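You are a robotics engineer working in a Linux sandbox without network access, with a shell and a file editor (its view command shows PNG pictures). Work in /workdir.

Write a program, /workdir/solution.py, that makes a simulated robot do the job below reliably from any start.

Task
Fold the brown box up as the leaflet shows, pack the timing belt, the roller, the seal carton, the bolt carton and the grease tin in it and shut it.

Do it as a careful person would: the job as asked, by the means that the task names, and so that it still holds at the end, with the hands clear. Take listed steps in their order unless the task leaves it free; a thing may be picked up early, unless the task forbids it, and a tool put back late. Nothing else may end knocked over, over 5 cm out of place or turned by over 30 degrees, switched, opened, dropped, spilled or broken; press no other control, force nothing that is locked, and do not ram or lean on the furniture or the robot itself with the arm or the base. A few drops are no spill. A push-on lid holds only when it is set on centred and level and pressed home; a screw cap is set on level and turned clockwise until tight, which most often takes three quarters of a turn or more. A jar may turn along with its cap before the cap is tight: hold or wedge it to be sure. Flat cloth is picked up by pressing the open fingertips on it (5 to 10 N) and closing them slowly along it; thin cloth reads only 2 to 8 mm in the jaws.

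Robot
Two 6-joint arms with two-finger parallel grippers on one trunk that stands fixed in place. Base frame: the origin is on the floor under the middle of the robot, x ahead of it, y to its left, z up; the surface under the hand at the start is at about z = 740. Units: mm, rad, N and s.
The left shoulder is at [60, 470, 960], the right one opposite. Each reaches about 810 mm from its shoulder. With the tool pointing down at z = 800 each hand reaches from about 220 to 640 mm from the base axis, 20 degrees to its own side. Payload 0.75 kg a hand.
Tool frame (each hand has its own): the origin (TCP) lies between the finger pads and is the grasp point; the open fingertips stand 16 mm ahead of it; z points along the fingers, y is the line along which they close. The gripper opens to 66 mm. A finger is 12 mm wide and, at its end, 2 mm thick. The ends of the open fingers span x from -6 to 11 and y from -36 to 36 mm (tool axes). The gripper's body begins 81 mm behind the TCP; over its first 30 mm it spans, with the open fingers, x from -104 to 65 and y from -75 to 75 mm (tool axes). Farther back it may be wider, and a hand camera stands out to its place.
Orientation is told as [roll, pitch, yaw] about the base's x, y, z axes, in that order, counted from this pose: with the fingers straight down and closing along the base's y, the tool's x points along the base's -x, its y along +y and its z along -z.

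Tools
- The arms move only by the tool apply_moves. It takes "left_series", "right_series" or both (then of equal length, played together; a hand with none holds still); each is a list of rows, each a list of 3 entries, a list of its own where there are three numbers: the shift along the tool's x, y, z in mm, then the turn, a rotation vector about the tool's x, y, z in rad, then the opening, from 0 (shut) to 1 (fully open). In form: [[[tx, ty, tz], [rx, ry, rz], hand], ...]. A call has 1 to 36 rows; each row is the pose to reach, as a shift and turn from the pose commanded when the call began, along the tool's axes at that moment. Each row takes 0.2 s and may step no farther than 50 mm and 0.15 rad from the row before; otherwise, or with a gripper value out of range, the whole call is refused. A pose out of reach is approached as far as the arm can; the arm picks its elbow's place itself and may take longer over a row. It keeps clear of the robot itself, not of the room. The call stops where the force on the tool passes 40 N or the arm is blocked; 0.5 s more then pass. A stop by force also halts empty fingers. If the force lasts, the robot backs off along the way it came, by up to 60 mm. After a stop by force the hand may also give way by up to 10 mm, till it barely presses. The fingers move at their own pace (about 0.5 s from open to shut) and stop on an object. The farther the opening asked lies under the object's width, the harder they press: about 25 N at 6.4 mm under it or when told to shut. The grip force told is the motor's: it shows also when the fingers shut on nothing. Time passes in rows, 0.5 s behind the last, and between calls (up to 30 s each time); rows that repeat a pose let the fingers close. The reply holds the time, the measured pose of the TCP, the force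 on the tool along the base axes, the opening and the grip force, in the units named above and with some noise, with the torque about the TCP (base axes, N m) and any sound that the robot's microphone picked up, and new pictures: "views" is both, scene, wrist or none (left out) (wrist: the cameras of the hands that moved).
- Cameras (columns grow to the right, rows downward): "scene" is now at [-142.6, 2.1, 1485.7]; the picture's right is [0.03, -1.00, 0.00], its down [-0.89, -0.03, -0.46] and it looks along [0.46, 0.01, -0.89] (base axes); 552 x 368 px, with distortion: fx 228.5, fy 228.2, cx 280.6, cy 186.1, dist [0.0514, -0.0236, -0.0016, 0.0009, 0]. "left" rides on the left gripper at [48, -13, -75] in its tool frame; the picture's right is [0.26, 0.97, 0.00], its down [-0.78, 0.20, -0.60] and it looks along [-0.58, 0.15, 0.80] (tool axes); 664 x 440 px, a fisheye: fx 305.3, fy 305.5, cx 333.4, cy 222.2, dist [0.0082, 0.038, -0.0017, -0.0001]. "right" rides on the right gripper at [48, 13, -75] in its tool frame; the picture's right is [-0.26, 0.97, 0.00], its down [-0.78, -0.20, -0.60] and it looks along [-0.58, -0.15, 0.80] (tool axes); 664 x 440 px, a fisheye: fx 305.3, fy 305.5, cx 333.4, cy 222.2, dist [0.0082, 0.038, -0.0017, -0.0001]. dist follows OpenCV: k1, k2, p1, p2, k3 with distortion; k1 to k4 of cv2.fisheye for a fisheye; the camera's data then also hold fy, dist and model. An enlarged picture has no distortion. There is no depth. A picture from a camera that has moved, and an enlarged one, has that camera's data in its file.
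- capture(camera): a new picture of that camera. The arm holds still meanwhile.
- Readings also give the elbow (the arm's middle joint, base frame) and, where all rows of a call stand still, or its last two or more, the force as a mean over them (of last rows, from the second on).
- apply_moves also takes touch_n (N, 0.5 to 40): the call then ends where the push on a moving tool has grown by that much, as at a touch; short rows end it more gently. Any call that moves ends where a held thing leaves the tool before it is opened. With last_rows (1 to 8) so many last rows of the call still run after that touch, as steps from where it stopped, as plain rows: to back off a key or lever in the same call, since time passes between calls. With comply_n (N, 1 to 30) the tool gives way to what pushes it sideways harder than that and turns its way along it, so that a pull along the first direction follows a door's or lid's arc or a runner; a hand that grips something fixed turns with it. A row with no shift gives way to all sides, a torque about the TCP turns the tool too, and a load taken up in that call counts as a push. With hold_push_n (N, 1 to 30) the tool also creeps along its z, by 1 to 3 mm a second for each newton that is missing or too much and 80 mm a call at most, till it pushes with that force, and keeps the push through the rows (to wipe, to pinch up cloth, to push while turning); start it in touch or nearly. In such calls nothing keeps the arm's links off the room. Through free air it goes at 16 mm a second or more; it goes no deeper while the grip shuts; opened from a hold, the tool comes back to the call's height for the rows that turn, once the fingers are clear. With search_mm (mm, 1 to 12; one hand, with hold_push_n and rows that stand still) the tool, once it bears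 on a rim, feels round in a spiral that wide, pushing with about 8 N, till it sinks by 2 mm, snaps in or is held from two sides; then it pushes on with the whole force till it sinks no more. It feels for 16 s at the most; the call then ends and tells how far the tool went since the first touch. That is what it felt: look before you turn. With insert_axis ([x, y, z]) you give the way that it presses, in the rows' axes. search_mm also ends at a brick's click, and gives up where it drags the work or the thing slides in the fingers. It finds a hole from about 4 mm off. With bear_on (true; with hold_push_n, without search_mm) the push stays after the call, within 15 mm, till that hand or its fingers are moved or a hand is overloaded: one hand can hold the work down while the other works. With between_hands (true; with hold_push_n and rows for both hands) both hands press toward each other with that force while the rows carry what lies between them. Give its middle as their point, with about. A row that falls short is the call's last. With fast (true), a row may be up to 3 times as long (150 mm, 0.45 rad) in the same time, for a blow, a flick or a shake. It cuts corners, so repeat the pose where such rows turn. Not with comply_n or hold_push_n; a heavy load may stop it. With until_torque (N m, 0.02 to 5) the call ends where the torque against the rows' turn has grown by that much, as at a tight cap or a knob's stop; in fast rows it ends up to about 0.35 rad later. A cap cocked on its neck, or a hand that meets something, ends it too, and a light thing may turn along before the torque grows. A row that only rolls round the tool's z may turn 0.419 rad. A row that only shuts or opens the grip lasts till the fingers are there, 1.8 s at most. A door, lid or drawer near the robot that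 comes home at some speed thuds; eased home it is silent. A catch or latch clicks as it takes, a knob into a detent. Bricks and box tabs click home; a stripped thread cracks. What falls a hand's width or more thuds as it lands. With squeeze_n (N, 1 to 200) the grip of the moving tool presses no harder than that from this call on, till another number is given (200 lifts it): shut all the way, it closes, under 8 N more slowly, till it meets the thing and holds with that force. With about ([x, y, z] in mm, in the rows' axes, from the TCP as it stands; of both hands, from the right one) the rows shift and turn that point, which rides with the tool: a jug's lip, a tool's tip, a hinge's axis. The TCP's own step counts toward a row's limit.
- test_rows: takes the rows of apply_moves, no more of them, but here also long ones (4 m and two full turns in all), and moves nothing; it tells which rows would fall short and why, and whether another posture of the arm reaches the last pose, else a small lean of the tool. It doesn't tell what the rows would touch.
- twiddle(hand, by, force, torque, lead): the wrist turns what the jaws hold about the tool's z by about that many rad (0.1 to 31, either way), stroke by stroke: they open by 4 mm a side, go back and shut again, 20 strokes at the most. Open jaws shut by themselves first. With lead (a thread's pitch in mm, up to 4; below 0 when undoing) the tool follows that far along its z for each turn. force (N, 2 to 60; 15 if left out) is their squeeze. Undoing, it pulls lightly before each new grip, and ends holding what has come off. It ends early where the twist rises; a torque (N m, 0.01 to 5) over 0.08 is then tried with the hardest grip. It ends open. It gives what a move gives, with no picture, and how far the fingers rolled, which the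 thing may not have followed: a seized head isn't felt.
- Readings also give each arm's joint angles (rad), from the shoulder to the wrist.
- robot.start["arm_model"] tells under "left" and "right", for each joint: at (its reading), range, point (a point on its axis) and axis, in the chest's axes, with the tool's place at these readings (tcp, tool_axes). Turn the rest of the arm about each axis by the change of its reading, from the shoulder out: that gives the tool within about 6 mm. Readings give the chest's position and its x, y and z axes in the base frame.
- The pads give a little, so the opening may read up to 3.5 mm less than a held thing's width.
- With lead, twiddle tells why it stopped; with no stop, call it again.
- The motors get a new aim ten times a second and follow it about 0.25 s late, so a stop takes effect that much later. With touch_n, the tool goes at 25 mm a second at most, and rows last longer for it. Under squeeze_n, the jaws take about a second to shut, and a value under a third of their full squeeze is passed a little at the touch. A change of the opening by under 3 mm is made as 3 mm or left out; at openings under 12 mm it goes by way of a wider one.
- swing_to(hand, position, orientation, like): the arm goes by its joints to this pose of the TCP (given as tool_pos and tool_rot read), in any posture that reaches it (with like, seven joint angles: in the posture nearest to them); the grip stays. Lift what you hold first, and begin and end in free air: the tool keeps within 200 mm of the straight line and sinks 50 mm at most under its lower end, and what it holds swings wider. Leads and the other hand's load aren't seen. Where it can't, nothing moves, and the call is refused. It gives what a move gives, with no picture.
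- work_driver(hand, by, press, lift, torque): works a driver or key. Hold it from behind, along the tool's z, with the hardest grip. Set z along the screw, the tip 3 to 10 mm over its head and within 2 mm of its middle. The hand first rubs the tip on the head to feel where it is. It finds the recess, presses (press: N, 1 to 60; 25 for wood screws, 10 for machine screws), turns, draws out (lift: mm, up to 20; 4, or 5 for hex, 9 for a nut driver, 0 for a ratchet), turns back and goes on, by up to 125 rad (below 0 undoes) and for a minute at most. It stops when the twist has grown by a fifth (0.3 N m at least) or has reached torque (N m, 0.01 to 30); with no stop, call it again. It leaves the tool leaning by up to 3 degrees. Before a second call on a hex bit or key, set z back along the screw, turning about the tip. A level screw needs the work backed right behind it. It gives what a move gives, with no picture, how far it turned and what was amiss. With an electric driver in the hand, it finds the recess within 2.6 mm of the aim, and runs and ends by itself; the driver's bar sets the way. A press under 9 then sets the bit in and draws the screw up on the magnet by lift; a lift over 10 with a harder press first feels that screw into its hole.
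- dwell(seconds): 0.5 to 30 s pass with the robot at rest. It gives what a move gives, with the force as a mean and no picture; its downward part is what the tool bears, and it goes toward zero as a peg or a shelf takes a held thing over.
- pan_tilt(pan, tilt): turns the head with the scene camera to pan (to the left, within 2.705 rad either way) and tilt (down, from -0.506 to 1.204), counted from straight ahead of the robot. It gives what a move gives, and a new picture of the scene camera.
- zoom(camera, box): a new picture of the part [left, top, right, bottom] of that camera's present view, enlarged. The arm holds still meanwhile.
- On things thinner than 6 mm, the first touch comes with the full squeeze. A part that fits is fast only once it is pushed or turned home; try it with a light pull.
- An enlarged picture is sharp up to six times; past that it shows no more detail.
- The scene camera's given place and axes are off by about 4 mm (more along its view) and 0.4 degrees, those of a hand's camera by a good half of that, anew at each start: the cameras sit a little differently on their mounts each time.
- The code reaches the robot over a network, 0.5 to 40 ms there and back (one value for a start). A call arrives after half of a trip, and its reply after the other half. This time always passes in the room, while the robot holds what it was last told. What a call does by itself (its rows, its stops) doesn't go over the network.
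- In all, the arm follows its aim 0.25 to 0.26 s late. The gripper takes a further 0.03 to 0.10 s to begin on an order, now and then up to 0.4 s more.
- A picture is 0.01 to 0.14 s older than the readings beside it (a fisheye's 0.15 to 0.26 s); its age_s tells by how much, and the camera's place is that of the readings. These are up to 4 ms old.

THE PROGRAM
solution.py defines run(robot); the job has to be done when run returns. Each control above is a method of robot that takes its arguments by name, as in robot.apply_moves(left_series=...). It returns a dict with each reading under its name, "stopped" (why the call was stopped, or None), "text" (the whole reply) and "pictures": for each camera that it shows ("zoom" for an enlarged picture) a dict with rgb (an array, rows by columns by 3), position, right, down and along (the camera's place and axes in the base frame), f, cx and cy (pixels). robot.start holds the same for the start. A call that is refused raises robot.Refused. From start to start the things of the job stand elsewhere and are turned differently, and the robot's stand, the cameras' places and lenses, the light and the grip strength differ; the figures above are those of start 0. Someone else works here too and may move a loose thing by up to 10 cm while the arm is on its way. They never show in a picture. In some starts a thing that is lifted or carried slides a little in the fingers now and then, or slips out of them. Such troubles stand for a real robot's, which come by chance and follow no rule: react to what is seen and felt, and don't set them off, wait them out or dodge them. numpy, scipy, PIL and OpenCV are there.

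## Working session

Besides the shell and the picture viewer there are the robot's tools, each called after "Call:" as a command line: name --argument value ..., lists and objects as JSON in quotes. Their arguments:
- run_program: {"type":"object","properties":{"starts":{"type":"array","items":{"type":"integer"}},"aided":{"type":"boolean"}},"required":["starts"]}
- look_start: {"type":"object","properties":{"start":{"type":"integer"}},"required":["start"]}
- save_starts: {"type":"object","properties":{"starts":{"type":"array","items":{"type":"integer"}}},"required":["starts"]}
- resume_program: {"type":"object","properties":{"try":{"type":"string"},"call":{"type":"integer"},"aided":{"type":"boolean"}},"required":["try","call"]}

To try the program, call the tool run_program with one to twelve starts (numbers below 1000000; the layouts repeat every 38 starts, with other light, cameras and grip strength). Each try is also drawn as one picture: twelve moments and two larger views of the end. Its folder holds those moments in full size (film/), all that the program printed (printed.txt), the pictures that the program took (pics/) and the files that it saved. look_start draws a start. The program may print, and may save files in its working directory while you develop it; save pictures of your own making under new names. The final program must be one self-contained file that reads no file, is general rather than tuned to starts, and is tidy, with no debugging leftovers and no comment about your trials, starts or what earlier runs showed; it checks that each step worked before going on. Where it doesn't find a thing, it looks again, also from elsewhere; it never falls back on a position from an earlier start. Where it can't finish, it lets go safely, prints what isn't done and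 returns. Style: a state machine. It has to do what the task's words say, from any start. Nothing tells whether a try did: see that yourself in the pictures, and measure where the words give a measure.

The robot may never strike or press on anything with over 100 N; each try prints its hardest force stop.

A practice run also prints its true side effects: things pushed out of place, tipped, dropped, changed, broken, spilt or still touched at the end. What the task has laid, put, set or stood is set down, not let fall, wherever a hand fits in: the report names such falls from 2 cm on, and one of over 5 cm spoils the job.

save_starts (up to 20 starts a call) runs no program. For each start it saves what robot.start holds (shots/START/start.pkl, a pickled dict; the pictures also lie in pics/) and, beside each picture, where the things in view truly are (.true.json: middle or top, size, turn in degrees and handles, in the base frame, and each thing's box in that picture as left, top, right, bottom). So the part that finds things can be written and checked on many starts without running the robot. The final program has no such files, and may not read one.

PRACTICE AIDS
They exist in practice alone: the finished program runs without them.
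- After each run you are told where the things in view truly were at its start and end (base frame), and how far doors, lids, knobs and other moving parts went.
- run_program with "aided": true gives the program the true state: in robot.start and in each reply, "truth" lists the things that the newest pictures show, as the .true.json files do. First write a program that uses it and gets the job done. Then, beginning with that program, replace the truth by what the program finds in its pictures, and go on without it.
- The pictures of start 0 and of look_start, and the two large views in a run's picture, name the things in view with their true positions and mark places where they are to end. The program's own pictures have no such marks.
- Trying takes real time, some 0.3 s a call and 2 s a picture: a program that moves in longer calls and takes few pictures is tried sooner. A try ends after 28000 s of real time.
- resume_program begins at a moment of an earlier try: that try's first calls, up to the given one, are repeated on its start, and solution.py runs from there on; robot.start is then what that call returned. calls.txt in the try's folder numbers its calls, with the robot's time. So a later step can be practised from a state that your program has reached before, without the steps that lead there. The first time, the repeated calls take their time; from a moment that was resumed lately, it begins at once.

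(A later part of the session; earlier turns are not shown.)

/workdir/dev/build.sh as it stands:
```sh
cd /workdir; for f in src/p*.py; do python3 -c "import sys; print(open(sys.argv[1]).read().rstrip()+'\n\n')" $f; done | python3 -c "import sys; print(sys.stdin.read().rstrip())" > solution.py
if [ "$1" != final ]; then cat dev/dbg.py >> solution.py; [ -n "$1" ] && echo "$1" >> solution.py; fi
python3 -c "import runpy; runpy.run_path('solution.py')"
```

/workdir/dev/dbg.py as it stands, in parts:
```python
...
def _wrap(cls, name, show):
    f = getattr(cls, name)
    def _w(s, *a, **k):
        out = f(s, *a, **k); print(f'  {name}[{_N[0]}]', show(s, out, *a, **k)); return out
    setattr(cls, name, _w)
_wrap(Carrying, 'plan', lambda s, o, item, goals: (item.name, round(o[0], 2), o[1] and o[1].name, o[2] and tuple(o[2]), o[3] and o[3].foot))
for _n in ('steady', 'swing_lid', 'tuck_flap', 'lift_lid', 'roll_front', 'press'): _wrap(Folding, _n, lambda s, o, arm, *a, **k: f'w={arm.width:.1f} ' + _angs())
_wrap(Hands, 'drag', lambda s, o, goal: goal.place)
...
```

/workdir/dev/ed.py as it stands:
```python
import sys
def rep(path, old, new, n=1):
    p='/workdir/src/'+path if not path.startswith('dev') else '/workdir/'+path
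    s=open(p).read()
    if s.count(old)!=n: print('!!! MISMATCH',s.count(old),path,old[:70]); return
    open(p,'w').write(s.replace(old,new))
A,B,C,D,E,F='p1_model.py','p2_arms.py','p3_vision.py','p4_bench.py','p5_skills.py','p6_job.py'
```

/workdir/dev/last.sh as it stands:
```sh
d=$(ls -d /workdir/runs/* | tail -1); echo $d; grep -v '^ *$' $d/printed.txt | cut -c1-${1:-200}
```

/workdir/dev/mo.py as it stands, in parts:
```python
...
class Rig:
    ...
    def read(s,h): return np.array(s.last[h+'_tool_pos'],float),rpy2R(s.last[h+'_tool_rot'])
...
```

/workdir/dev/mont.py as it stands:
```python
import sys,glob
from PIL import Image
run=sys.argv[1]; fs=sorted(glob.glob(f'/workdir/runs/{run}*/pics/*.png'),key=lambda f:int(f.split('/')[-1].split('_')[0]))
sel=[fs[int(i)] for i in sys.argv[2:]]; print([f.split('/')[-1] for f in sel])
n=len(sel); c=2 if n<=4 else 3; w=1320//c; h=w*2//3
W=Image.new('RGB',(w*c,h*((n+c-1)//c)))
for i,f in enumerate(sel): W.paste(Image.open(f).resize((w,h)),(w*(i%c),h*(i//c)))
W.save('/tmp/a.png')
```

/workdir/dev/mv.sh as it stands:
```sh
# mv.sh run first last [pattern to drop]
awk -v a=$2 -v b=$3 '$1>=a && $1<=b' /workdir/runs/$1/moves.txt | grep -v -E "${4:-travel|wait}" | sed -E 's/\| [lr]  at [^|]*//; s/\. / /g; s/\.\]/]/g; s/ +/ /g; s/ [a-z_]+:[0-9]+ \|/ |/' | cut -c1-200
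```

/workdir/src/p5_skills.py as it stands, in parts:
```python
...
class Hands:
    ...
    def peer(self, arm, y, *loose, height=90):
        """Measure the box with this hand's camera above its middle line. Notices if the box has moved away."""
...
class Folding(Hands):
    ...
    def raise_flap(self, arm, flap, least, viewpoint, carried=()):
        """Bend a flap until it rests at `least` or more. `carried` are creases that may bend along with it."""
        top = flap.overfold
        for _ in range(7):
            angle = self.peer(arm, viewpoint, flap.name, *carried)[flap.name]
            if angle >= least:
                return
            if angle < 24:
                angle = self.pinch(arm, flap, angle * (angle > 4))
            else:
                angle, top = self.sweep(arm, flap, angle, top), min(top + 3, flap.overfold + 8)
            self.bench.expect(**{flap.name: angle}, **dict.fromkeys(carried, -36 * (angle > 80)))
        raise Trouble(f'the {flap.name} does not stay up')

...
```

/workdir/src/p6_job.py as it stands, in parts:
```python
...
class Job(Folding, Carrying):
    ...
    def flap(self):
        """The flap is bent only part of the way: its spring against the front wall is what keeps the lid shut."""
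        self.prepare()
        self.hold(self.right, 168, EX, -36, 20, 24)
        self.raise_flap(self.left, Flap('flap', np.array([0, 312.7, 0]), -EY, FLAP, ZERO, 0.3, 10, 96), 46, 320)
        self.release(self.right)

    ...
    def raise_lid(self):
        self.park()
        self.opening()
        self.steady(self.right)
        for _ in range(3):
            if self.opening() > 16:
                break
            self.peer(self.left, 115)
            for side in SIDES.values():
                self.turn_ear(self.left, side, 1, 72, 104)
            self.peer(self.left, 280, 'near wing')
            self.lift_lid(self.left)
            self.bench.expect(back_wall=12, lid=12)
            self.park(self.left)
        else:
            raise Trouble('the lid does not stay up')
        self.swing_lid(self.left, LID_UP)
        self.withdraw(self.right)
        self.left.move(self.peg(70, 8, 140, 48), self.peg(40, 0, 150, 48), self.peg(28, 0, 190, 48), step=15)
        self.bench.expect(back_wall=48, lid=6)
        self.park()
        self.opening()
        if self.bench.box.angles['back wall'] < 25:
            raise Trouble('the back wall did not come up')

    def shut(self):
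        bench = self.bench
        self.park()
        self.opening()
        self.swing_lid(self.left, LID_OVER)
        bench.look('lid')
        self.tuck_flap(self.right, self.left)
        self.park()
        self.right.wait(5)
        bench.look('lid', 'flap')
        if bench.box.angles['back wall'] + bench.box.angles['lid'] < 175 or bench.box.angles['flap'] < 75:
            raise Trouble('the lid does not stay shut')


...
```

Call:
resume_program --try "086_start13" --call 884 --aided true

```text
start 13: the program ran to its end; ended at 1706 s after 159 calls; force stops 0; side effects: none; picture: runs/089_start13/film.png
truly, at the start (base frame, mm): brown box middle [442.0, -35.0, 741.0], turned 11.0 degrees; timing belt middle [571.0, -476.0, 753.0], turned 46.0 degrees; brown box inside top [442.0, -34.0, 743.0], turned 11.0 degrees; roller middle [442.0, -368.0, 753.0], turned -108.0 degrees; seal carton middle [327.0, 390.0, 751.0], turned -64.0 degrees; bolt carton middle [462.0, 466.0, 752.0], turned 13.0 degrees; grease tin middle [612.0, 274.0, 752.0], turned -44.0 degrees; brown box left lid wing middle [284.0, 167.0, 741.0], turned to 0.0 degrees (shut 90.0, open 0.0); brown box lid middle [398.0, 187.0, 741.0], turned to 0.0 degrees (shut 90.0, open 0.0); brown box left back ear middle [296.0, 53.0, 741.0], turned to 0.0 degrees (shut 90.0, open 0.0); brown box back wall middle [419.0, 78.0, 741.0], turned to -0.0 degrees (shut 90.0, open 0.0); brown box left side middle [319.0, -60.0, 741.0], turned to 0.0 degrees (shut 90.0, open 0.0); brown box lid flap middle [377.0, 291.0, 741.0], turned to 0.0 degrees (shut 90.0, open 0.0); brown box left front ear middle [342.0, -175.0, 741.0], turned to -0.0 degrees (shut 90.0, open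 0.0); brown box right lid wing middle [511.0, 212.0, 741.0], turned to 0.0 degrees (shut 90.0, open 0.0); brown box right back ear middle [543.0, 102.0, 741.0], turned to 0.0 degrees (shut 90.0, open 0.0)
truly, at the end (base frame, mm): brown box middle [373.0, -18.0, 741.0], turned -4.0 degrees; brown box inside top [374.0, -17.0, 743.0], turned -4.0 degrees; vice jaw middle [233.0, -780.0, 950.0], slid to -0.0 (shut 0.0, open 80.0); vice screw bar middle [158.0, -780.0, 926.0], turned to -0.0 degrees (shut 0.0, open 200.0); scrap tray middle [475.0, 710.0, 753.0], turned -90.0 degrees
truly, parts that move: brown box left lid wing turns from 90 (shut) to 0 (open) degrees: 0 at the start, 0 to 90.8 on the way, 88 at the end; brown box lid turns from 90 (shut) to 0 (open) degrees: 0 at the start, -0.1 to 93.1 on the way, 93.1 at the end; brown box left back ear turns from 90 (shut) to 0 (open) degrees: 0 at the start, 0 to 104.7 on the way, 89.4 at the end; brown box back wall turns from 90 (shut) to 0 (open) degrees: -0 at the start, -0 to 90.5 on the way, 87.4 at the end; brown box left side turns from 90 (shut) to 0 (open) degrees: 0 at the start, 0 to 90.2 on the way, 90.1 at the end; brown box lid flap turns from 90 (shut) to 0 (open) degrees: 0 at the start, 0 to 98 on the way, 86.5 at the end; brown box left front ear turns from 90 (shut) to 0 (open) degrees: -0 at the start, -0 to 89.6 on the way, 89.6 at the end; brown box right lid wing turns from 90 (shut) to 0 (open) degrees: 0 at the start, 0 to 88.1 on the way, 87.9 at the end
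```

```bash
cd /workdir && sh dev/last.sh 170; sh dev/mv.sh 089_start13 944 1100 "travel|wait|approach" | sed -E 's/fw=[0-9]+ |wt=[0-9]+ |iw=[0-9]+ |[fn][fb]e=[0-9]+ |[fn]s=[0-9]+ //g' | awk '/turn_ear/==0'; python3 dev/mont.py 089 -20 -14 -11 -8 -6 -1
```

```text
/workdir/runs/089_start13
restored /workdir/runs/086_start13/st_1538.5_279.pkl 1538.6
== raise the lid @call 863 t=1539
  look0[864] s q=0.99 at [376.3 -14.4  -3.1] err [3.3 4.6 0.8] bw=1/0 l=-1/-0 nbe=88/74
  steady[874] w=2.2 fw=89 wt=90 iw=90 fs=90 fbe=76 ns=90 nbe=74 nw=88
  look1[875] s q=0.99 at [376.4 -13.9  -3.3] err [3.4 4.9 0.6] bw=1/0 l=-1/-0 nbe=88/74
  look2[880] l q=0.99 at [376.5 -12.4  -3.6] err [3.5 6.4 0.3] nbe=88/74
  look3[929] l q=0.98 at [376.6 -13.2  -3.5] err [3.4 5.  0.6] fbe=76/86 nw=91/88
  lift_lid[943] w=26.5 fw=89 wt=89 iw=90 bw=10 l=11 flap=54 ns=90 nbe=87 nw=88
  look4[946] s q=0.99 at [376.4 -13.1  -3.3] err [3.4 4.7 0.6] bw=10/10 l=10/11 fbe=76/86
  swing_lid[952] w=0.0 fw=89 wt=89 iw=90 l=35 flap=54 fwg=87 ns=90 nbe=88 nw=88
  look5[961] s q=0.98 at [376.6 -13.3  -3.2] err [3.6 4.5 0.7] bw=32/32 l=14/15 fbe=76/86
== shut the box @call 963 t=1646
  look6[964] s q=0.99 at [376.5 -13.3  -3.2] err [3.5 4.5 0.6] bw=32/32 l=14/15 fbe=76/86
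  swing_lid[970] w=0.0 bw=86 l=80 flap=54 fs=90 fbe=89 fwg=88 ns=90 nbe=89 nw=88
  look7[971] s q=0.98 at [376.7 -11.9  -3.2] err [3.7 5.7 0.6] l=77/80 fbe=76/89
  tuck_flap[1011] w=48.0 fw=89 wt=89 iw=90 bw=87 l=93 flap=86 fbe=89 fwg=88 nbe=89
  look8[1018] s q=0.97 at [376.8 -13.6  -3.1] err [3.4 4.8 0.5] l=93/93 flap=65/86 fbe=78/89
Failed to shut the box: the lid does not stay shut.
== shut the box @call 1020 t=1706
Not done: shut the box.
final 
950 swing_lid:1419 | l* at [380 57 178] err [-2.6 3.4 -9 ] push [-0 -1 -0] F [-2 3 1] w 0.0/0 g 19 
954 withdraw:1126 | r* at [272 -83 90] err [-0.4 -2 -5.2] push [0 0 0] F [ 2 3 -1] w 14.1/14 g 0 # bw=72 l=35 flap=54 fwg=87 nw=88
956 | l* at [393 286 114] err [-2 2.3 -5.1] push [0 0 0] F [0 0 1] w 0.0/0 g 20 # l=15 flap=54 fwg=87 nw=88
968 swing_lid:1419 | l* at [378 15 79] err [-4.5 1 -7.2] push [-0 -1 -2] F [-0 -2 3] w 0.0/0 g 20 # bw=86 l=79 flap=54 fwg=88 nw=88
975 descend:528 tuck_flap:1438 | r* at [373 -86 140] err [-2 -1.2 -7.3] push [0 0 0] F [0 0 2] w 48.0/48 g 0 # bw=86 l=80 flap=54 fwg=88 nw=88
977 descend:528 tuck_flap:1438 | r* at [374 -85 131] err [-2.6 -1.8 -7.4] push [0 0 0] F [1 1 1] w 48.0/48 g 0 # bw=86 l=80 flap=54 nw=88
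979 descend:528 tuck_flap:1438 | r* at [375 -85 117] err [-2.6 -2.6 -7.3] push [0 0 0] F [0 1 0] w 48.0/48 g 0 # bw=86 l=80 flap=54 nw=88
981 tuck_flap:1439 | r* at [375 -84 102] err [-2.3 -2.6 -9.2] push [ 0 0 -1] F [1 0 1] w 48.0/48 g 0 # bw=86 l=80 flap=54 nw=88
983 tuck_flap:1442 | l* at [383 94 83] err [-0.9 3 -7.7] push [0 0 0] F [ 3 -3 -3] w 0.0/0 g 20 
985 descend:528 tuck_flap:1443 | l* at [383 94 68] err [-1.5 4.6 -7.4] push [0 0 0] F [0 0 1] w 0.0/0 g 19 
987 descend:528 tuck_flap:1443 | l* at [384 90 59] err [-2.1 4.1 -7 ] push [0 0 0] F [-2 3 2] w 0.0/0 g 20 
989 tuck_flap:1444 | l* at [384 81 45] err [-2.6 3.6 -7.8] push [-0 -2 0] F [-2 3 2] w 0.0/0 g 20 
991 tuck_flap:1450 | r* at [375 -81 99] err [-4.2 -1.6 -8.9] push [ 0 2 -1] F [ 4 3 -1] w 48.2/48 g 0 # bw=90 l=72 flap=59 fwg=88 nbe=90
993 tuck_flap:1450 | r* at [376 -75 96] err [-4.7 -2.1 -9.2] push [ 0 2 -1] F [ 2 1 -0] w 48.4/48 g 1 # bw=90 l=73 flap=77 fwg=88 nbe=90
995 tuck_flap:1450 | r* at [377 -65 93] err [ -5 -4.7 -10 ] push [ 0 2 -1] F [-3 -6 1] w 48.6/48 g 2 # bw=89 l=74 flap=94 fwg=88 nbe=90
997 tuck_flap:1450 | r* at [378 -65 84] err [-4.6 -3 -9.7] push [ 0 2 -1] F [-2 -3 3] w 48.6/48 g 2 # bw=88 l=78 flap=98 fwg=88 nbe=90
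999 tuck_flap:1450 | r* at [378 -65 77] err [-4.2 -4.2 -8.5] push [ 0 2 -1] F [-4 -7 3] w 48.6/48 g 2 # bw=87 l=82 flap=92 fwg=88 nbe=89
1001 tuck_flap:1450 | r* at [378 -70 73] err [-3.8 -1.6 -6.4] push [ 0 0 -1] F [-3 -3 3] w 48.2/48 g 0 # bw=88 l=83 flap=93 fwg=88 nbe=90
1003 tuck_flap:1450 | r* at [377 -74 66] err [-4.2 -3.1 -9.3] push [ 0 0 -2] F [-2 -2 1] w 48.2/48 g 0 # bw=90 l=87 flap=92 fwg=88 nbe=90
1005 tuck_flap:1450 | r* at [377 -74 61] err [-4 -3.9 -9.7] push [ 0 0 -4] F [-4 -4 4] w 48.2/48 g 1 # bw=90 l=90 flap=90 fwg=88 nbe=90
1007 tuck_flap:1450 | r* at [377 -74 61] err [ -3.8 -4.5 -10.3] push [ 0 0 -6] F [-2 -2 6] w 48.2/48 g 0 # bw=90 l=90 flap=90 fwg=88 nbe=90
1009 shift:496 tuck_flap:1452 | r* at [373 -78 131] err [-2.6 -1.7 -7 ] push [0 0 0] F [ 3 3 -1] w 48.0/48 g 0 # bw=90 l=90 flap=90 nw=88
1011 tuck_flap:1453 | l* at [383 114 47] err [-3.2 3.3 -7.5] push [0 0 0] F [ 4 -2 -3] w 0.0/0 g 20 # bw=87 l=93 flap=86 fwg=88 nbe=89
['1082_zoom.png', '1094_zoom.png', '1100_zoom.png', '1106_zoom.png', '1110_zoom.png', '1119_zoom.png']
```

View /tmp/a.png

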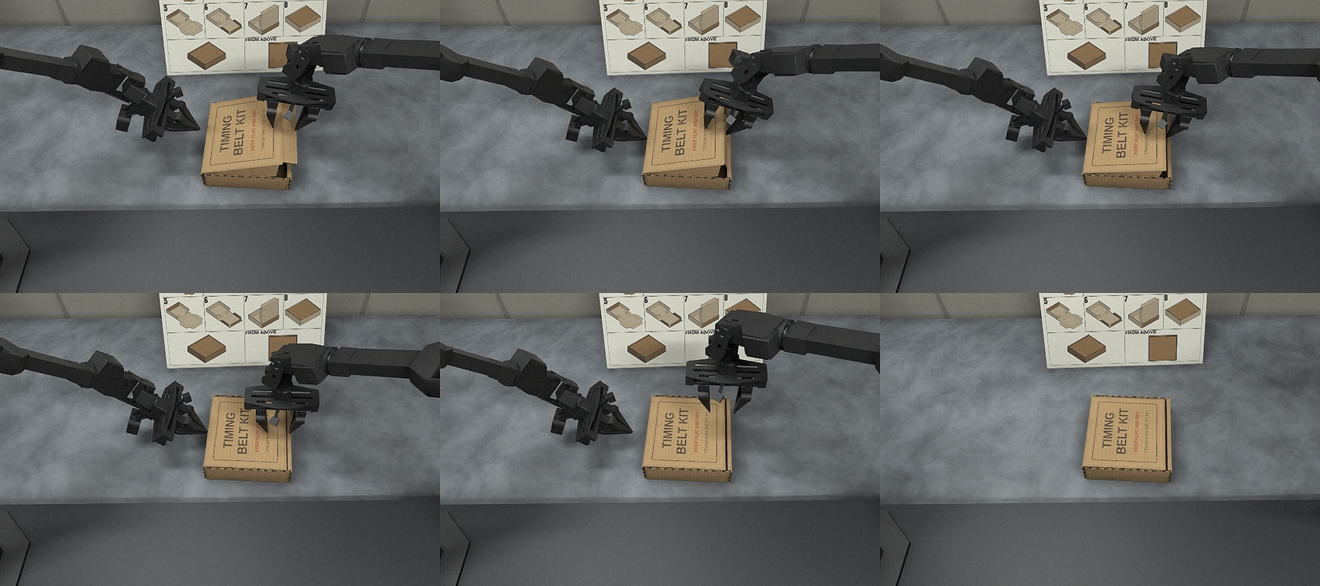

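```bash
cd /workdir && cat > /tmp/e.py <<'EOF'
exec(open('/workdir/dev/ed.py').read())
rep(F, "bench.box.angles['flap'] < 75", "bench.box.angles['flap'] < 40")
rep(E, """        for _ in range(7):
            angle = self.peer(arm, viewpoint, flap.name, *carried)[flap.name]
            if angle >= least:
                return
            if angle < 24:""", """        for rounds_left in reversed(range(8)):
            angle = self.peer(arm, viewpoint, flap.name, *carried)[flap.name]
            if angle >= least:
                return
            if not rounds_left:
                break
            if angle < 24:""")
rep(F, """        if self.bench.box.angles['back wall'] < 25:""", """        if self.bench.box.angles['back wall'] < 20:""")
rep('dev/dbg.py', "for _n in ('steady',", "_wrap(Folding, 'pinch', lambda s, o, arm, flap, *a, **k: '')\nfor _n in ('steady',")
rep('dev/dbg.py', "_wrap(Folding, 'pinch', lambda s, o, arm, flap, *a, **k: '')\n", "")
EOF
python3 /tmp/e.py && sh dev/build.sh "MAX_FAIL=7"
```

```text
(no output)
```

Call:
run_program --starts '[0,5,12,19]' --aided true

```text
start 0: the program ran to its end; ended at 753 s after 422 calls; force stops 2, the hardest at 40 N; side effects: none; picture: runs/090_start0/film.png
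truly, at the start (base frame, mm): brown box middle [386.0, -140.0, 741.0], turned -10.0 degrees; timing belt middle [377.0, -413.0, 753.0], turned -6.0 degrees; brown box inside top [387.0, -138.0, 743.0], turned -10.0 degrees; roller middle [679.0, -340.0, 753.0], turned 98.0 degrees; seal carton middle [429.0, 380.0, 751.0], turned -71.0 degrees; bolt carton middle [488.0, 258.0, 752.0], turned 88.0 degrees; grease tin middle [315.0, 238.0, 752.0], turned 60.0 degrees; brown box front wall middle [366.0, -254.0, 741.0], turned to -0.0 degrees (shut 90.0, open 0.0); brown box wall top middle [362.0, -281.0, 741.0], turned to -0.0 degrees (shut 90.0, open 0.0); brown box inner wall middle [357.0, -308.0, 741.0], turned to 0.0 degrees (shut 90.0, open 0.0); brown box left lid wing middle [312.0, 106.0, 741.0], turned to 0.0 degrees (shut 90.0, open 0.0); brown box left front ear middle [242.0, -234.0, 741.0], turned to -0.0 degrees (shut 90.0, open 0.0); brown box left side middle [263.0, -118.0, 741.0], turned to 0.0 degrees (shut 90.0, open 0.0); brown box right front ear middle [490.0, -278.0, 741.0], turned to -0.0 degrees (shut 90.0, open 0.0); brown box right side middle [510.0, -162.0, 741.0], turned to 0.0 degrees (shut 90.0, open 0.0); brown box lid middle [426.0, 83.0, 741.0], turned to 0.0 degrees (shut 90.0, open 0.0)
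truly, at the end (base frame, mm): brown box middle [380.0, -69.0, 741.0], turned -5.0 degrees; timing belt middle [404.0, -461.0, 753.0], turned 0.0 degrees; brown box inside top [380.0, -67.0, 743.0], turned -5.0 degrees; roller middle [679.0, -340.0, 753.0], turned 98.0 degrees; seal carton middle [429.0, 380.0, 751.0], turned -71.0 degrees; bolt carton middle [338.0, 390.0, 752.0], turned 90.0 degrees; grease tin middle [401.0, 469.0, 752.0], turned 56.0 degrees; vice jaw middle [233.0, -830.0, 950.0], slid to -0.0 (shut 0.0, open 80.0); vice screw bar middle [158.0, -830.0, 926.0], turned to -0.0 degrees (shut 0.0, open 200.0); scrap tray middle [475.0, 660.0, 753.0], turned -90.0 degrees; brown box lid flap middle [409.0, 262.0, 742.0], turned to 0.4 degrees (shut 90.0, open 0.0); brown box inner wall middle [365.0, -238.0, 742.0], turned to -0.0 degrees (shut 90.0, open 0.0); brown box wall top middle [367.0, -211.0, 742.0], turned to -0.0 degrees (shut 90.0, open 0.0); brown box left front ear middle [244.0, -175.0, 742.0], turned to 0.3 degrees (shut 90.0, open 0.0); brown box front wall middle [369.0, -184.0, 742.0], turned to 0.6 degrees (shut 90.0, open 0.0); brown box left lid wing middle [285.0, 170.0, 743.0], turned to 1.1 degrees (shut 90.0, open 0.0)
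truly, parts that move: brown box front wall turns from 90 (shut) to 0 (open) degrees: -0 at the start, -1.2 to 0.7 on the way, 0.6 at the end; brown box wall top turns from 90 (shut) to 0 (open) degrees: -0 at the start, -0.2 to -0 on the way, -0 at the end; brown box inner wall turns from 90 (shut) to 0 (open) degrees: 0 at the start, -0.1 to 0 on the way, -0 at the end; brown box left lid wing turns from 90 (shut) to 0 (open) degrees: 0 at the start, 0 to 1.4 on the way, 1.1 at the end; brown box left front ear turns from 90 (shut) to 0 (open) degrees: -0 at the start, -0 to 2.4 on the way, 0.3 at the end; brown box left side turns from 90 (shut) to 0 (open) degrees: 0 at the start, 0 to 0.9 on the way, 0.7 at the end; brown box right front ear turns from 90 (shut) to 0 (open) degrees: -0 at the start, -0.1 to 0.2 on the way, 0.1 at the end; brown box right side turns from 90 (shut) to 0 (open) degrees: 0 at the start, 0 to 75.9 on the way, 35.5 at the end

start 5: the program ran to its end; ended at 590 s after 311 calls; force stops 0; side effects: none; picture: runs/090_start5/film.png
truly, at the start (base frame, mm): brown box middle [308.0, -122.0, 741.0], turned 1.0 degrees; timing belt middle [408.0, -385.0, 753.0], turned -127.0 degrees; brown box inside top [308.0, -120.0, 743.0], turned 1.0 degrees; roller middle [512.0, -302.0, 753.0], turned -93.0 degrees; seal carton middle [299.0, 355.0, 751.0], turned -32.0 degrees; bolt carton middle [604.0, 267.0, 752.0], turned -135.0 degrees; grease tin middle [457.0, 260.0, 752.0], turned -174.0 degrees; brown box front wall middle [309.0, -238.0, 741.0], turned to -0.0 degrees (shut 90.0, open 0.0); brown box lid middle [304.0, 104.0, 741.0], turned to 0.0 degrees (shut 90.0, open 0.0); brown box right front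 ear middle [435.0, -238.0, 741.0], turned to -0.0 degrees (shut 90.0, open 0.0); brown box lid flap middle [303.0, 210.0, 741.0], turned to 0.0 degrees (shut 90.0, open 0.0); brown box wall top middle [310.0, -265.0, 741.0], turned to -0.0 degrees (shut 90.0, open 0.0); brown box right side middle [433.0, -120.0, 741.0], turned to 0.0 degrees (shut 90.0, open 0.0); brown box inner wall middle [310.0, -292.0, 741.0], turned to 0.0 degrees (shut 90.0, open 0.0); brown box right lid wing middle [420.0, 109.0, 741.0], turned to 0.0 degrees (shut 90.0, open 0.0); brown box left lid wing middle [188.0, 106.0, 741.0], turned to 0.0 degrees (shut 90.0, open 0.0)
truly, at the end (base frame, mm): brown box middle [390.0, -67.0, 741.0], turned 0.0 degrees; timing belt middle [404.0, -464.0, 753.0], turned 180.0 degrees; brown box inside top [390.0, -65.0, 743.0], turned 0.0 degrees; roller middle [564.0, -321.0, 753.0], turned -95.0 degrees; seal carton middle [367.0, 409.0, 751.0], turned -90.0 degrees; bolt carton middle [548.0, 387.0, 752.0], turned -90.0 degrees; grease tin middle [467.0, 387.0, 752.0], turned -173.0 degrees; vice jaw middle [133.0, -780.0, 950.0], slid to -0.0 (shut 0.0, open 80.0); scrap tray middle [375.0, 710.0, 753.0], turned -90.0 degrees; vice screw bar middle [58.0, -780.0, 926.0], turned to -0.0 degrees (shut 0.0, open 200.0); brown box lid flap middle [392.0, 266.0, 742.0], turned to 0.3 degrees (shut 90.0, open 0.0); brown box inner wall middle [389.0, -237.0, 742.0], turned to -0.0 degrees (shut 90.0, open 0.0); brown box wall top middle [389.0, -210.0, 742.0], turned to -0.0 degrees (shut 90.0, open 0.0); brown box left front ear middle [263.0, -183.0, 742.0], turned to 0.0 degrees (shut 90.0, open 0.0); brown box front wall middle [389.0, -183.0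, 742.0], turned to 0.2 degrees (shut 90.0, open 0.0); brown box left lid wing middle [275.0, 163.0, 742.0], turned to 0.2 degrees (shut 90.0, open 0.0)
truly, parts that move: brown box front wall turns from 90 (shut) to 0 (open) degrees: -0 at the start, -0 to 0.3 on the way, 0.2 at the end; brown box lid turns from 90 (shut) to 0 (open) degrees: 0 at the start, -0.2 to 0 on the way, -0 at the end; brown box right front ear turns from 90 (shut) to 0 (open) degrees: -0 at the start, -76.8 to -0 on the way, -38 at the end; brown box lid flap turns from 90 (shut) to 0 (open) degrees: 0 at the start, 0 to 0.3 on the way, 0.3 at the end; brown box wall top turns from 90 (shut) to 0 (open) degrees: -0 at the start, -0 to -0 on the way, -0 at the end; brown box right side turns from 90 (shut) to 0 (open) degrees: 0 at the start, 0 to 160.4 on the way, 91.5 at the end; brown box inner wall turns from 90 (shut) to 0 (open) degrees: 0 at the start, 0 to 0 on the way, -0 at the end; brown box right lid wing turns from 90 (shut) to 0 (open) degrees: 0 at the start, 0 to 0.2 on the way, 0.2 at the end

start 12: the program ran to its end; ended at 1034 s after 582 calls; force stops 0; side effects: none; picture: runs/090_start12/film.png
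truly, at the start (base frame, mm): brown box middle [454.0, 13.0, 741.0], turned -14.0 degrees; timing belt middle [588.0, -365.0, 753.0], turned 180.0 degrees; brown box inside top [454.0, 14.0, 743.0], turned -14.0 degrees; roller middle [377.0, -352.0, 753.0], turned -171.0 degrees; seal carton middle [323.0, 458.0, 751.0], turned 128.0 degrees; bolt carton middle [749.0, 354.0, 752.0], turned -71.0 degrees; grease tin middle [671.0, 402.0, 752.0], turned 168.0 degrees; brown box left lid wing middle [396.0, 263.0, 741.0], turned to 0.0 degrees (shut 90.0, open 0.0); brown box lid middle [508.0, 232.0, 741.0], turned to 0.0 degrees (shut 90.0, open 0.0); brown box left back ear middle [359.0, 154.0, 741.0], turned to 0.0 degrees (shut 90.0, open 0.0); brown box left front ear middle [304.0, -71.0, 741.0], turned to -0.0 degrees (shut 90.0, open 0.0); brown box wall top middle [420.0, -126.0, 741.0], turned to -0.0 degrees (shut 90.0, open 0.0); brown box inner wall middle [413.0, -153.0, 741.0], turned to 0.0 degrees (shut 90.0, open 0.0); brown box front wall middle [426.0, -100.0, 741.0], turned to -0.0 degrees (shut 90.0, open 0.0); brown box lid flap middle [533.0, 335.0, 741.0], turned to 0.0 degrees (shut 90.0, open 0.0); brown box back wall middle [481.0, 125.0, 741.0], turned to -0.0 degrees (shut 90.0, open 0.0)
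truly, at the end (base frame, mm): brown box middle [393.0, -72.0, 741.0], turned 0.0 degrees; timing belt middle [588.0, -365.0, 753.0], turned 180.0 degrees; brown box inside top [393.0, -70.0, 743.0], turned 0.0 degrees; roller middle [315.0, -402.0, 753.0], turned -170.0 degrees; seal carton middle [323.0, 458.0, 751.0], turned 128.0 degrees; bolt carton middle [749.0, 354.0, 752.0], turned -71.0 degrees; grease tin middle [671.0, 402.0, 752.0], turned 168.0 degrees; vice jaw middle [283.0, -680.0, 950.0], slid to -0.0 (shut 0.0, open 80.0); vice screw bar middle [208.0, -680.0, 926.0], turned to -0.0 degrees (shut 0.0, open 200.0); brown box lid flap middle [394.0, 261.0, 742.0], turned to 0.2 degrees (shut 90.0, open 0.0); brown box inner wall middle [393.0, -242.0, 742.0], turned to -0.0 degrees (shut 90.0, open 0.0); brown box wall top middle [393.0, -215.0, 742.0], turned to -0.1 degrees (shut 90.0, open 0.0); brown box left front ear middle [267.0, -189.0, 742.0], turned to 0.1 degrees (shut 90.0, open 0.0); brown box front wall middle [393.0, -187.0, 742.0], turned to 0.2 degrees (shut 90.0, open 0.0)
truly, parts that move: brown box left lid wing turns from 90 (shut) to 0 (open) degrees: 0 at the start, 0 to 0.3 on the way, 0.1 at the end; brown box lid turns from 90 (shut) to 0 (open) degrees: 0 at the start, -0.3 to 0 on the way, -0 at the end; brown box left back ear turns from 90 (shut) to 0 (open) degrees: 0 at the start, 0 to 0.4 on the way, 0.4 at the end; brown box left front ear turns from 90 (shut) to 0 (open) degrees: -0 at the start, -0 to 0.1 on the way, 0.1 at the end; brown box wall top turns from 90 (shut) to 0 (open) degrees: -0 at the start, -0.1 to -0 on the way, -0.1 at the end; brown box inner wall turns from 90 (shut) to 0 (open) degrees: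 0 at the start, 0 to 0 on the way, -0 at the end; brown box front wall turns from 90 (shut) to 0 (open) degrees: -0 at the start, -0 to 0.2 on the way, 0.2 at the end; brown box lid flap turns from 90 (shut) to 0 (open) degrees: 0 at the start, 0 to 0.4 on the way, 0.2 at the end

start 19: the program ran to its end; ended at 1095 s after 568 calls; force stops 4, the hardest at 48 N; side effects: none; picture: runs/090_start19/film.png
truly, at the start (base frame, mm): brown box middle [328.0, -68.0, 741.0], turned 25.0 degrees; timing belt middle [494.0, -430.0, 753.0], turned -20.0 degrees; brown box inside top [327.0, -67.0, 743.0], turned 25.0 degrees; roller middle [358.0, -466.0, 753.0], turned -18.0 degrees; seal carton middle [400.0, 382.0, 751.0], turned 116.0 degrees; bolt carton middle [617.0, 185.0, 752.0], turned -31.0 degrees; grease tin middle [496.0, 230.0, 752.0], turned 154.0 degrees; brown box front wall middle [377.0, -173.0, 741.0], turned to -0.0 degrees (shut 90.0, open 0.0); brown box right back ear middle [393.0, 89.0, 741.0], turned to 0.0 degrees (shut 90.0, open 0.0); brown box wall top middle [388.0, -198.0, 741.0], turned to -0.0 degrees (shut 90.0, open 0.0); brown box inner wall middle [400.0, -222.0, 741.0], turned to -0.0 degrees (shut 90.0, open 0.0); brown box right lid wing middle [336.0, 189.0, 741.0], turned to 0.0 degrees (shut 90.0, open 0.0); brown box back wall middle [279.0, 37.0, 741.0], turned to -0.0 degrees (shut 90.0, open 0.0); brown box lid middle [232.0, 137.0, 741.0], turned to -0.0 degrees (shut 90.0, open 0.0); brown box right front ear middle [491.0, -122.0, 741.0], turned to -0.0 degrees (shut 90.0, open 0.0); brown box left front ear middle [264.0, -228.0, 741.0], turned to -0.0 degrees (shut 90.0, open 0.0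)
truly, at the end (base frame, mm): brown box middle [386.0, -70.0, 741.0], turned -1.0 degrees; timing belt middle [499.0, -463.0, 753.0], turned 179.0 degrees; brown box inside top [386.0, -69.0, 743.0], turned -1.0 degrees; roller middle [358.0, -466.0, 753.0], turned -18.0 degrees; seal carton middle [400.0, 382.0, 751.0], turned 116.0 degrees; bolt carton middle [617.0, 185.0, 752.0], turned -31.0 degrees; grease tin middle [503.0, 385.0, 752.0], turned 155.0 degrees; vice jaw middle [183.0, -830.0, 950.0], slid to -0.0 (shut 0.0, open 80.0); scrap tray middle [425.0, 660.0, 753.0], turned -90.0 degrees; brown box lid flap middle [390.0, 262.0, 742.0], turned to 0.6 degrees (shut 90.0, open 0.0); brown box wall top middle [385.0, -191.0, 783.0], turned to 55.2 degrees (shut 90.0, open 0.0); brown box inner wall middle [385.0, -166.0, 790.0], turned to 63.7 degrees (shut 90.0, open 0.0); brown box left front ear middle [313.0, -159.0, 766.0], turned to 87.1 degrees (shut 90.0, open 0.0); brown box front wall middle [385.0, -177.0, 760.0], turned to 51.6 degrees (shut 90.0, open 0.0); brown box left lid wing middle [273.0, 161.0, 742.0], turned to 0.5 degrees (shut 90.0, open 0.0)
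truly, parts that move: brown box front wall turns from 90 (shut) to 0 (open) degrees: -0 at the start, -0.2 to 90.5 on the way, 51.6 at the end; brown box right back ear turns from 90 (shut) to 0 (open) degrees: 0 at the start, -72.4 to 157.6 on the way, 87.4 at the end; brown box wall top turns from 90 (shut) to 0 (open) degrees: -0 at the start, -0 to 98.4 on the way, 55.2 at the end; brown box inner wall turns from 90 (shut) to 0 (open) degrees: -0 at the start, -0.3 to 109.6 on the way, 63.7 at the end; brown box right lid wing turns from 90 (shut) to 0 (open) degrees: 0 at the start, 0 to 0.6 on the way, 0.6 at the end; brown box back wall turns from 90 (shut) to 0 (open) degrees: -0 at the start, -0 to 0.3 on the way, 0.1 at the end; brown box lid turns from 90 (shut) to 0 (open) degrees: -0 at the start, -0.3 to -0 on the way, -0.1 at the end; brown box right front ear turns from 90 (shut) to 0 (open) degrees: -0 at the start, -72.5 to 159.4 on the way, 88.8 at the end
```

```bash
cd /workdir; cat > dev/log.sh <<'EOF'
# log.sh RUN_startN [width]: compact log
grep -v '^ *$' /workdir/runs/$1/printed.txt | sed -E 's/ at \[[^]]*\] err (\[[^]]*\]|None)//; s/\(the readings.*//; s/  +/ /g; s/the force on the tool passed its limit/force/' | cut -c1-${2:-130}
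EOF
for s in 0 5; do echo "#### $s"; sh dev/log.sh 090_start$s | grep -v -E "^ (spot|plan)" ; done
```

```text
#### 0
== survey the table @call 1 t=1
 map_table[7] (array([632., -5.]), [np.float64(-746.0)], [np.float64(588.0)], {'timi': [378.0, -417.0], 'roll': [679.0, -343.0], '
== calibrate the arms @call 8 t=11
 look0[9] s q=0.99
 look1[53] s q=0.99
 map_table[57] (array([634., -1.]), [np.float64(-738.0)], [np.float64(596.0)], {'timi': [377.0, -412.0], 'roll': [679.0, -340.0], 
== raise the far side @call 58 t=103
 look2[59] s q=1.00
 look3[76] s q=1.00
 look4[93] s q=0.99
 NOTE[102] stopped in row 2 (left hand): the held thing left the tool shift:496 carry:1610 put_aside:1663
Failed to raise the far side: a part slipped out of the fingers.
== raise the far side @call 106 t=174
 look5[107] s q=1.00
 look6[124] s q=1.00
 drag[133] [386. -60. 0.]
 look7[136] s q=1.00
 look8[143] r q=0.99 fs=1/0 ffe=0/0 fbe=1/0
 look9[155] r q=1.00 fs=-0/0 ffe=0/0 fbe=0/0
 look10[167] r q=0.99 fs=-0/0 ffe=-0/0 fbe=1/0
 look11[179] r q=0.99 fs=-0/0 ffe=-0/0 fbe=1/0
 look12[191] r q=0.99 fs=-0/0 ffe=-0/0 fbe=1/0
 look13[203] r q=0.99 fs=-0/0 ffe=-0/0 fbe=1/0
 look14[215] r q=0.99 fs=-0/0 ffe=-0/0 fbe=1/0
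 look15[227] r q=0.99 fs=-0/0 ffe=-0/0 fbe=1/0
Failed to raise the far side: the far side does not stay up.
== raise the far side @call 232 t=395
 look16[233] s q=0.99
 look17[240] r q=0.99 fs=-0/0 ffe=-0/0 fbe=1/0
 look18[252] r q=0.99 fs=-0/0 ffe=-0/0 fbe=1/0
 look19[264] r q=0.99 fs=0/0 ffe=0/0 fbe=1/0
 look20[276] r q=0.99 fs=0/0 ffe=-0/0 fbe=1/0
 NOTE[284] stopped in row 2 (right hand): force at 40 N pinch:1236 raise_flap:1294 side:1799
Failed to raise the far side: a move was stopped: stopped in row 2 (right hand): force at 40 N 
== raise the far side @call 289 t=498
 look21[290] s q=0.99 bw=0/10 nbe=0/6
 drag[299] [386. -60. 0.]
 look22[302] s q=0.99
 drag[310] [386. -60. 0.]
 look23[313] s q=0.99
 NOTE[321] stopped in row 4 (right hand): force at 40 N drag:1182 bring:1776 prepare:1784
Failed to raise the far side: a move was stopped: stopped in row 4 (right hand): force at 40 N 
== raise the far side @call 326 t=588
 look24[327] s q=0.99
 look25[334] r q=0.99 fs=0/1 ffe=0/0 fbe=2/2
 look26[346] r q=0.99 fs=0/0 ffe=0/0 fbe=2/2
 look27[358] r q=1.00 fs=1/1 ffe=0/0 fbe=2/2
 look28[370] r q=1.00 fs=1/1 ffe=0/0 fbe=2/2
 look29[382] r q=1.00 fs=4/4 ffe=0/0 fbe=2/2
 look30[394] r q=0.99 fs=10/10 ffe=0/0 fbe=2/2
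 look31[406] r q=0.99 fs=23/23 ffe=-0/0 fbe=2/2
 look32[418] r q=0.99 fs=37/36 ffe=-3/0 fbe=2/2
Failed to raise the far side: the far side does not stay up.
Not done: raise the far side, raise the near side, fold the near back ear in, fold the near front ear in, fold the far back ear in
final 
#### 5
== survey the table @call 1 t=1
 map_table[7] (array([528., -31.]), [np.float64(-694.0)], [np.float64(644.0)], {'timi': [403.0, -387.0], 'roll': [505.0, -303.0], 
== calibrate the arms @call 8 t=11
 look0[9] s q=1.00
 look1[52] s q=1.00
 map_table[56] (array([530., -25.]), [np.float64(-686.0)], [np.float64(648.0)], {'timi': [405.0, -382.0], 'roll': [508.0, -297.0],
== raise the far side @call 57 t=104
 look2[58] s q=1.00
Failed to raise the far side: the timing belt has been moved.
== raise the far side @call 64 t=114
 look3[65] s q=1.00
Failed to raise the far side: the timing belt has been moved.
== raise the far side @call 71 t=124
 look4[72] s q=1.00
 look5[89] s q=1.00
 look6[106] s q=1.00
 look7[123] s q=1.00
 look8[140] s q=1.00
 drag[149] [360. -60. 0.]
 look9[152] s q=1.00
 look10[159] r q=0.99 fs=-0/0 ffe=0/0 fbe=1/0
 NOTE[166] stopped in row 11 (right hand): the held thing left the tool pinch:1235 raise_flap:1294 side:1799
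 NOTE[167] stopped in row 1 (right hand): the held thing left the tool halted:593 pinch:1235 raise_flap:1294
 look11[175] r q=0.99 fs=22/23 ffe=-0/0 fbe=1/0
 look12[187] r q=0.99 fs=40/37 ffe=-9/0 fbe=0/0
 look13[205] r q=1.00 fs=94/92 ffe=-36/-40 fbe=-28/-40
== raise the near side @call 208 t=347
 look14[210] s q=0.99 fbe=-28/-40
Failed to raise the near side: the roller is not in the fingers.
== raise the near side @call 221 t=372
 look15[222] s q=0.99 fbe=-29/-40
 drag[229] [385. -60. 0.]
 look16[232] s q=0.98 fbe=-30/-40
 look17[249] s q=0.98 fbe=-30/-40
 look18[256] r q=0.99 fbe=-30/-40 ns=1/0 nfe=0/0 nbe=0/0
 NOTE[258] right hand out of reach, approached as far as the arm can: row 2 (row 2: the arm would meet the robot's body; short by 
Failed to raise the near side: a move was stopped: out of reach.
 NOTE[259] right hand out of reach, approached as far as the arm can: row 1 (row 1: the arm would meet the robot's body; short by 
Failed to clear the hands: a move was stopped: out of reach.
== raise the near side @call 264 t=467
 look19[265] s q=0.98 fbe=-31/-40
 look20[272] r q=0.99 fbe=-31/-40 ns=0/0 nfe=-0/0 nbe=1/0
 NOTE[274] right hand out of reach, approached as far as the arm can: row 2 (row 2: the arm would meet the robot's body; short by 
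Failed to raise the near side: a move was stopped: out of reach.
 NOTE[275] right hand out of reach, approached as far as the arm can: row 1 (row 1: the arm would meet the robot's body; short by 
Failed to clear the hands: a move was stopped: out of reach.
== raise the near side @call 280 t=509
 look21[281] s q=0.98 fbe=-33/-40
 look22[288] r q=0.99 fbe=-33/-40 ns=1/0 nfe=-0/0 nbe=0/0
 NOTE[290] right hand out of reach, approached as far as the arm can: row 2 (row 2: the arm would meet the robot's body; short by 
Failed to raise the near side: a move was stopped: out of reach.
 NOTE[291] right hand out of reach, approached as far as the arm can: row 1 (row 1: the arm would meet the robot's body; short by 
Failed to clear the hands: a move was stopped: out of reach.
== raise the near side @call 296 t=550
 look23[297] s q=0.99
 look24[304] r q=0.99 ns=1/0 nfe=-0/0 nbe=-0/0
 NOTE[306] right hand out of reach, approached as far as the arm can: row 2 (row 2: the arm would meet the robot's body; short by 
Failed to raise the near side: a move was stopped: out of reach.
 NOTE[307] right hand out of reach, approached as far as the arm can: row 1 (row 1: the arm would meet the robot's body; short by 
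Failed to clear the hands: a move was stopped: out of reach.
Not done: raise the near side, fold the near back ear in, fold the near front ear in, fold the far back ear in, fold the far front
final 
```

```bash
cd /workdir && for s in 12 19; do echo "#### $s"; sh dev/log.sh 090_start$s | grep -v -E "^ (spot|plan|map_t)| s q=[01].[09][089] *$" | sed -E 's/ [fn][fb]e=-?[0-2]\/-?[0-2]//g; s/ q=(0.99|1.00)//' | awk '{ if ($0 ~ /^ look/) {sub(/^ look[0-9]+/,""); printf "%s;", $0} else printf "\n%s ", $0 }' ; done
```

```text
#### 12

== survey the table @call 1 t=1 
== calibrate the arms @call 8 t=11 
== raise the far side @call 57 t=100 
 drag[84] [386. -60. 0.] 
 drag[96] [386. -60. 0.] [106] r fs=-0/0;[118] r fs=-0/0;[130] r fs=-0/0;[142] r fs=-0/0;[154] r fs=-0/0;[166] r fs=-0/0;[178] r fs=-0/0;[190] r fs=-0/0;
Failed to raise the far side: the far side does not stay up. 
== raise the far side @call 195 t=360 [203] r fs=-0/0;[215] r fs=-0/0;[227] r fs=-0/0;[239] r fs=-0/0;[251] r fs=-0/0;[263] r fs=-0/0;[275] r fs=-0/0;[287] r fs=-0/0;
Failed to raise the far side: the far side does not stay up. 
== raise the far side @call 292 t=528 [300] r fs=-0/0;[312] r fs=-0/0;[324] r fs=-0/0;[336] r fs=-0/0;[348] r fs=-0/0;[360] r fs=-0/0;[372] r fs=-1/0;[384] r fs=-0/0;
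Failed to raise the far side: the far side does not stay up. 
== raise the far side @call 389 t=696 [397] r fs=-0/0;[409] r fs=-0/0;[421] r fs=-1/0;[433] r fs=-0/0;[445] r fs=-0/0;[457] r fs=-0/0;[469] r fs=-1/0;[481] r fs=-1/0;
Failed to raise the far side: the far side does not stay up. 
== raise the far side @call 486 t=865 [494] r fs=-0/0;[506] r fs=-1/0;[518] r fs=-0/0;[530] r fs=-0/0;[542] r fs=-0/0;[554] r fs=-0/0;[566] r fs=-0/0;[578] r fs=-0/0;
Failed to raise the far side: the far side does not stay up. 
Not done: raise the far side, raise the near side, fold the near back ear in, fold the near front ear in, fold the far back ear in 
final  #### 19

== survey the table @call 1 t=1 
== calibrate the arms @call 8 t=13 
== raise the far side @call 57 t=108 
 drag[101] [386. -60. 0.] 
 drag[112] [386. -60. 0.] [122] r fs=0/0;[134] r fs=9/9;[146] r fs=25/25;[165] r fs=91/89 ffe=-36/-35 fbe=-32/-35;
== raise the near side @call 168 t=318 [177] r ns=-0/0;[189] r ns=22/23;[201] r ns=36/36;[219] r ns=91/89 nfe=-35/-34 nbe=-34/-34;
== fold the near back ear in @call 222 t=415 [231] l nbe=-33/-34;[248] l nbe=88/89;
== fold the near front ear in @call 251 t=472 [260] r nfe=-34/-34;[277] r nfe=82/82;
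== fold the far back ear in @call 280 t=528 [289] l fbe=-34/-35;[307] l fs=89/82 fbe=86/88;
== fold the far front ear in @call 310 t=588 [319] r ffe=-35/-35 ns=82/91 nbe=88/76;[337] r ffe=88/89 ns=83/92 nbe=88/76;
== bend the inner wall @call 340 t=646 [342] s nbe=88/76;
 drag[351] [386. -60. 0.] [354] s nbe=88/76;[357] r wt=0/-0 nbe=88/76;[369] r wt=9/9 nbe=88/76;[381] r wt=14/13 nbe=88/76;
== lock the front wall @call 382 t=737 [384] s nbe=88/76;
 drag[393] [386. -60. 0.] [396] s nbe=88/76;
 drag[405] [386. -60. 0.] [408] s nbe=88/76;[415] r fs=89/88 nbe=88/76;[418] r ns=89/88 nbe=88/76;[421] r iw=0/1 nbe=88/76;
 roll_front[441] w=8.6 fw=90 wt=71 iw=109 fs=90 ffe=90 fbe=88 ns=90 nbe=76 
 press[449] w=0.0 fw=90 wt=72 iw=108 fs=90 ffe=90 fbe=88 ns=90 nfe=90 nbe=76 [454] r fw=52/52 wt=90/55 iw=90/64 nbe=88/76;
 press[462] w=65.5 fw=52 wt=53 iw=64 fs=90 ffe=89 fbe=88 ns=90 nfe=87 nbe=76 
Failed to lock the front wall: the tabs did not click into their slots. 
== lock the front wall @call 465 t=895 [466] s wt=90/53 iw=90/64 nbe=88/76;
 drag[475] [386. -60. 0.] [478] s q=0.98 wt=90/53 iw=90/63 nbe=88/76;[485] r wt=90/53 iw=90/63 fs=90/90 nbe=88/76;[488] r wt=90/53 iw=90/63 ns=90/89 nbe=88/76;[491] r wt=89/53 iw=23/63 nbe=88/76;
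 NOTE[495] stopped in row 3 (right hand): force at 48 N roll_front:1357 front:1839 
Failed to lock the front wall: a move was stopped: stopped in row 3 (right hand): force at 48 N  
== lock the front wall @call 500 t=968 [501] s wt=89/54 iw=23/64 nbe=88/76;[508] r wt=88/54 iw=23/64 fs=91/90 nbe=88/76;[511] r wt=88/54 iw=23/64 ns=90/90 nbe=88/76;[514] r wt=88/54 iw=24/64 nbe=88/76;
 NOTE[518] stopped in row 2 (right hand): force at 44 N roll_front:1357 front:1839 
Failed to lock the front wall: a move was stopped: stopped in row 2 (right hand): force at 44 N  
== lock the front wall @call 523 t=1011 [524] s wt=88/54 iw=24/64 nbe=88/76;[531] r wt=88/54 iw=24/64 fs=91/90 nbe=88/76;[534] r wt=87/54 iw=24/64 ns=91/90 nbe=88/76;[537] r wt=87/54 iw=24/64 nbe=88/76;
 NOTE[541] stopped in row 3 (right hand): force at 45 N roll_front:1357 front:1839 
Failed to lock the front wall: a move was stopped: stopped in row 3 (right hand): force at 45 N  
== lock the front wall @call 546 t=1053 [547] s wt=88/55 iw=24/64 nbe=88/76;[554] r wt=88/55 iw=25/64 fs=91/90 nbe=88/76;[557] r wt=88/55 iw=25/64 ns=91/90 nbe=88/76;[560] r wt=88/55 iw=25/64 nbe=88/76;
 NOTE[564] stopped in row 2 (right hand): force at 41 N roll_front:1357 front:1839 
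Failed to lock the front wall: a move was stopped: stopped in row 2 (right hand): force at 41 N  
Not done: lock the front wall, raise the far wing, raise the near wing, raise the flap, slide the box between the hands, pack the  
final fw=52 wt=55 iw=64 nfe=87 
```

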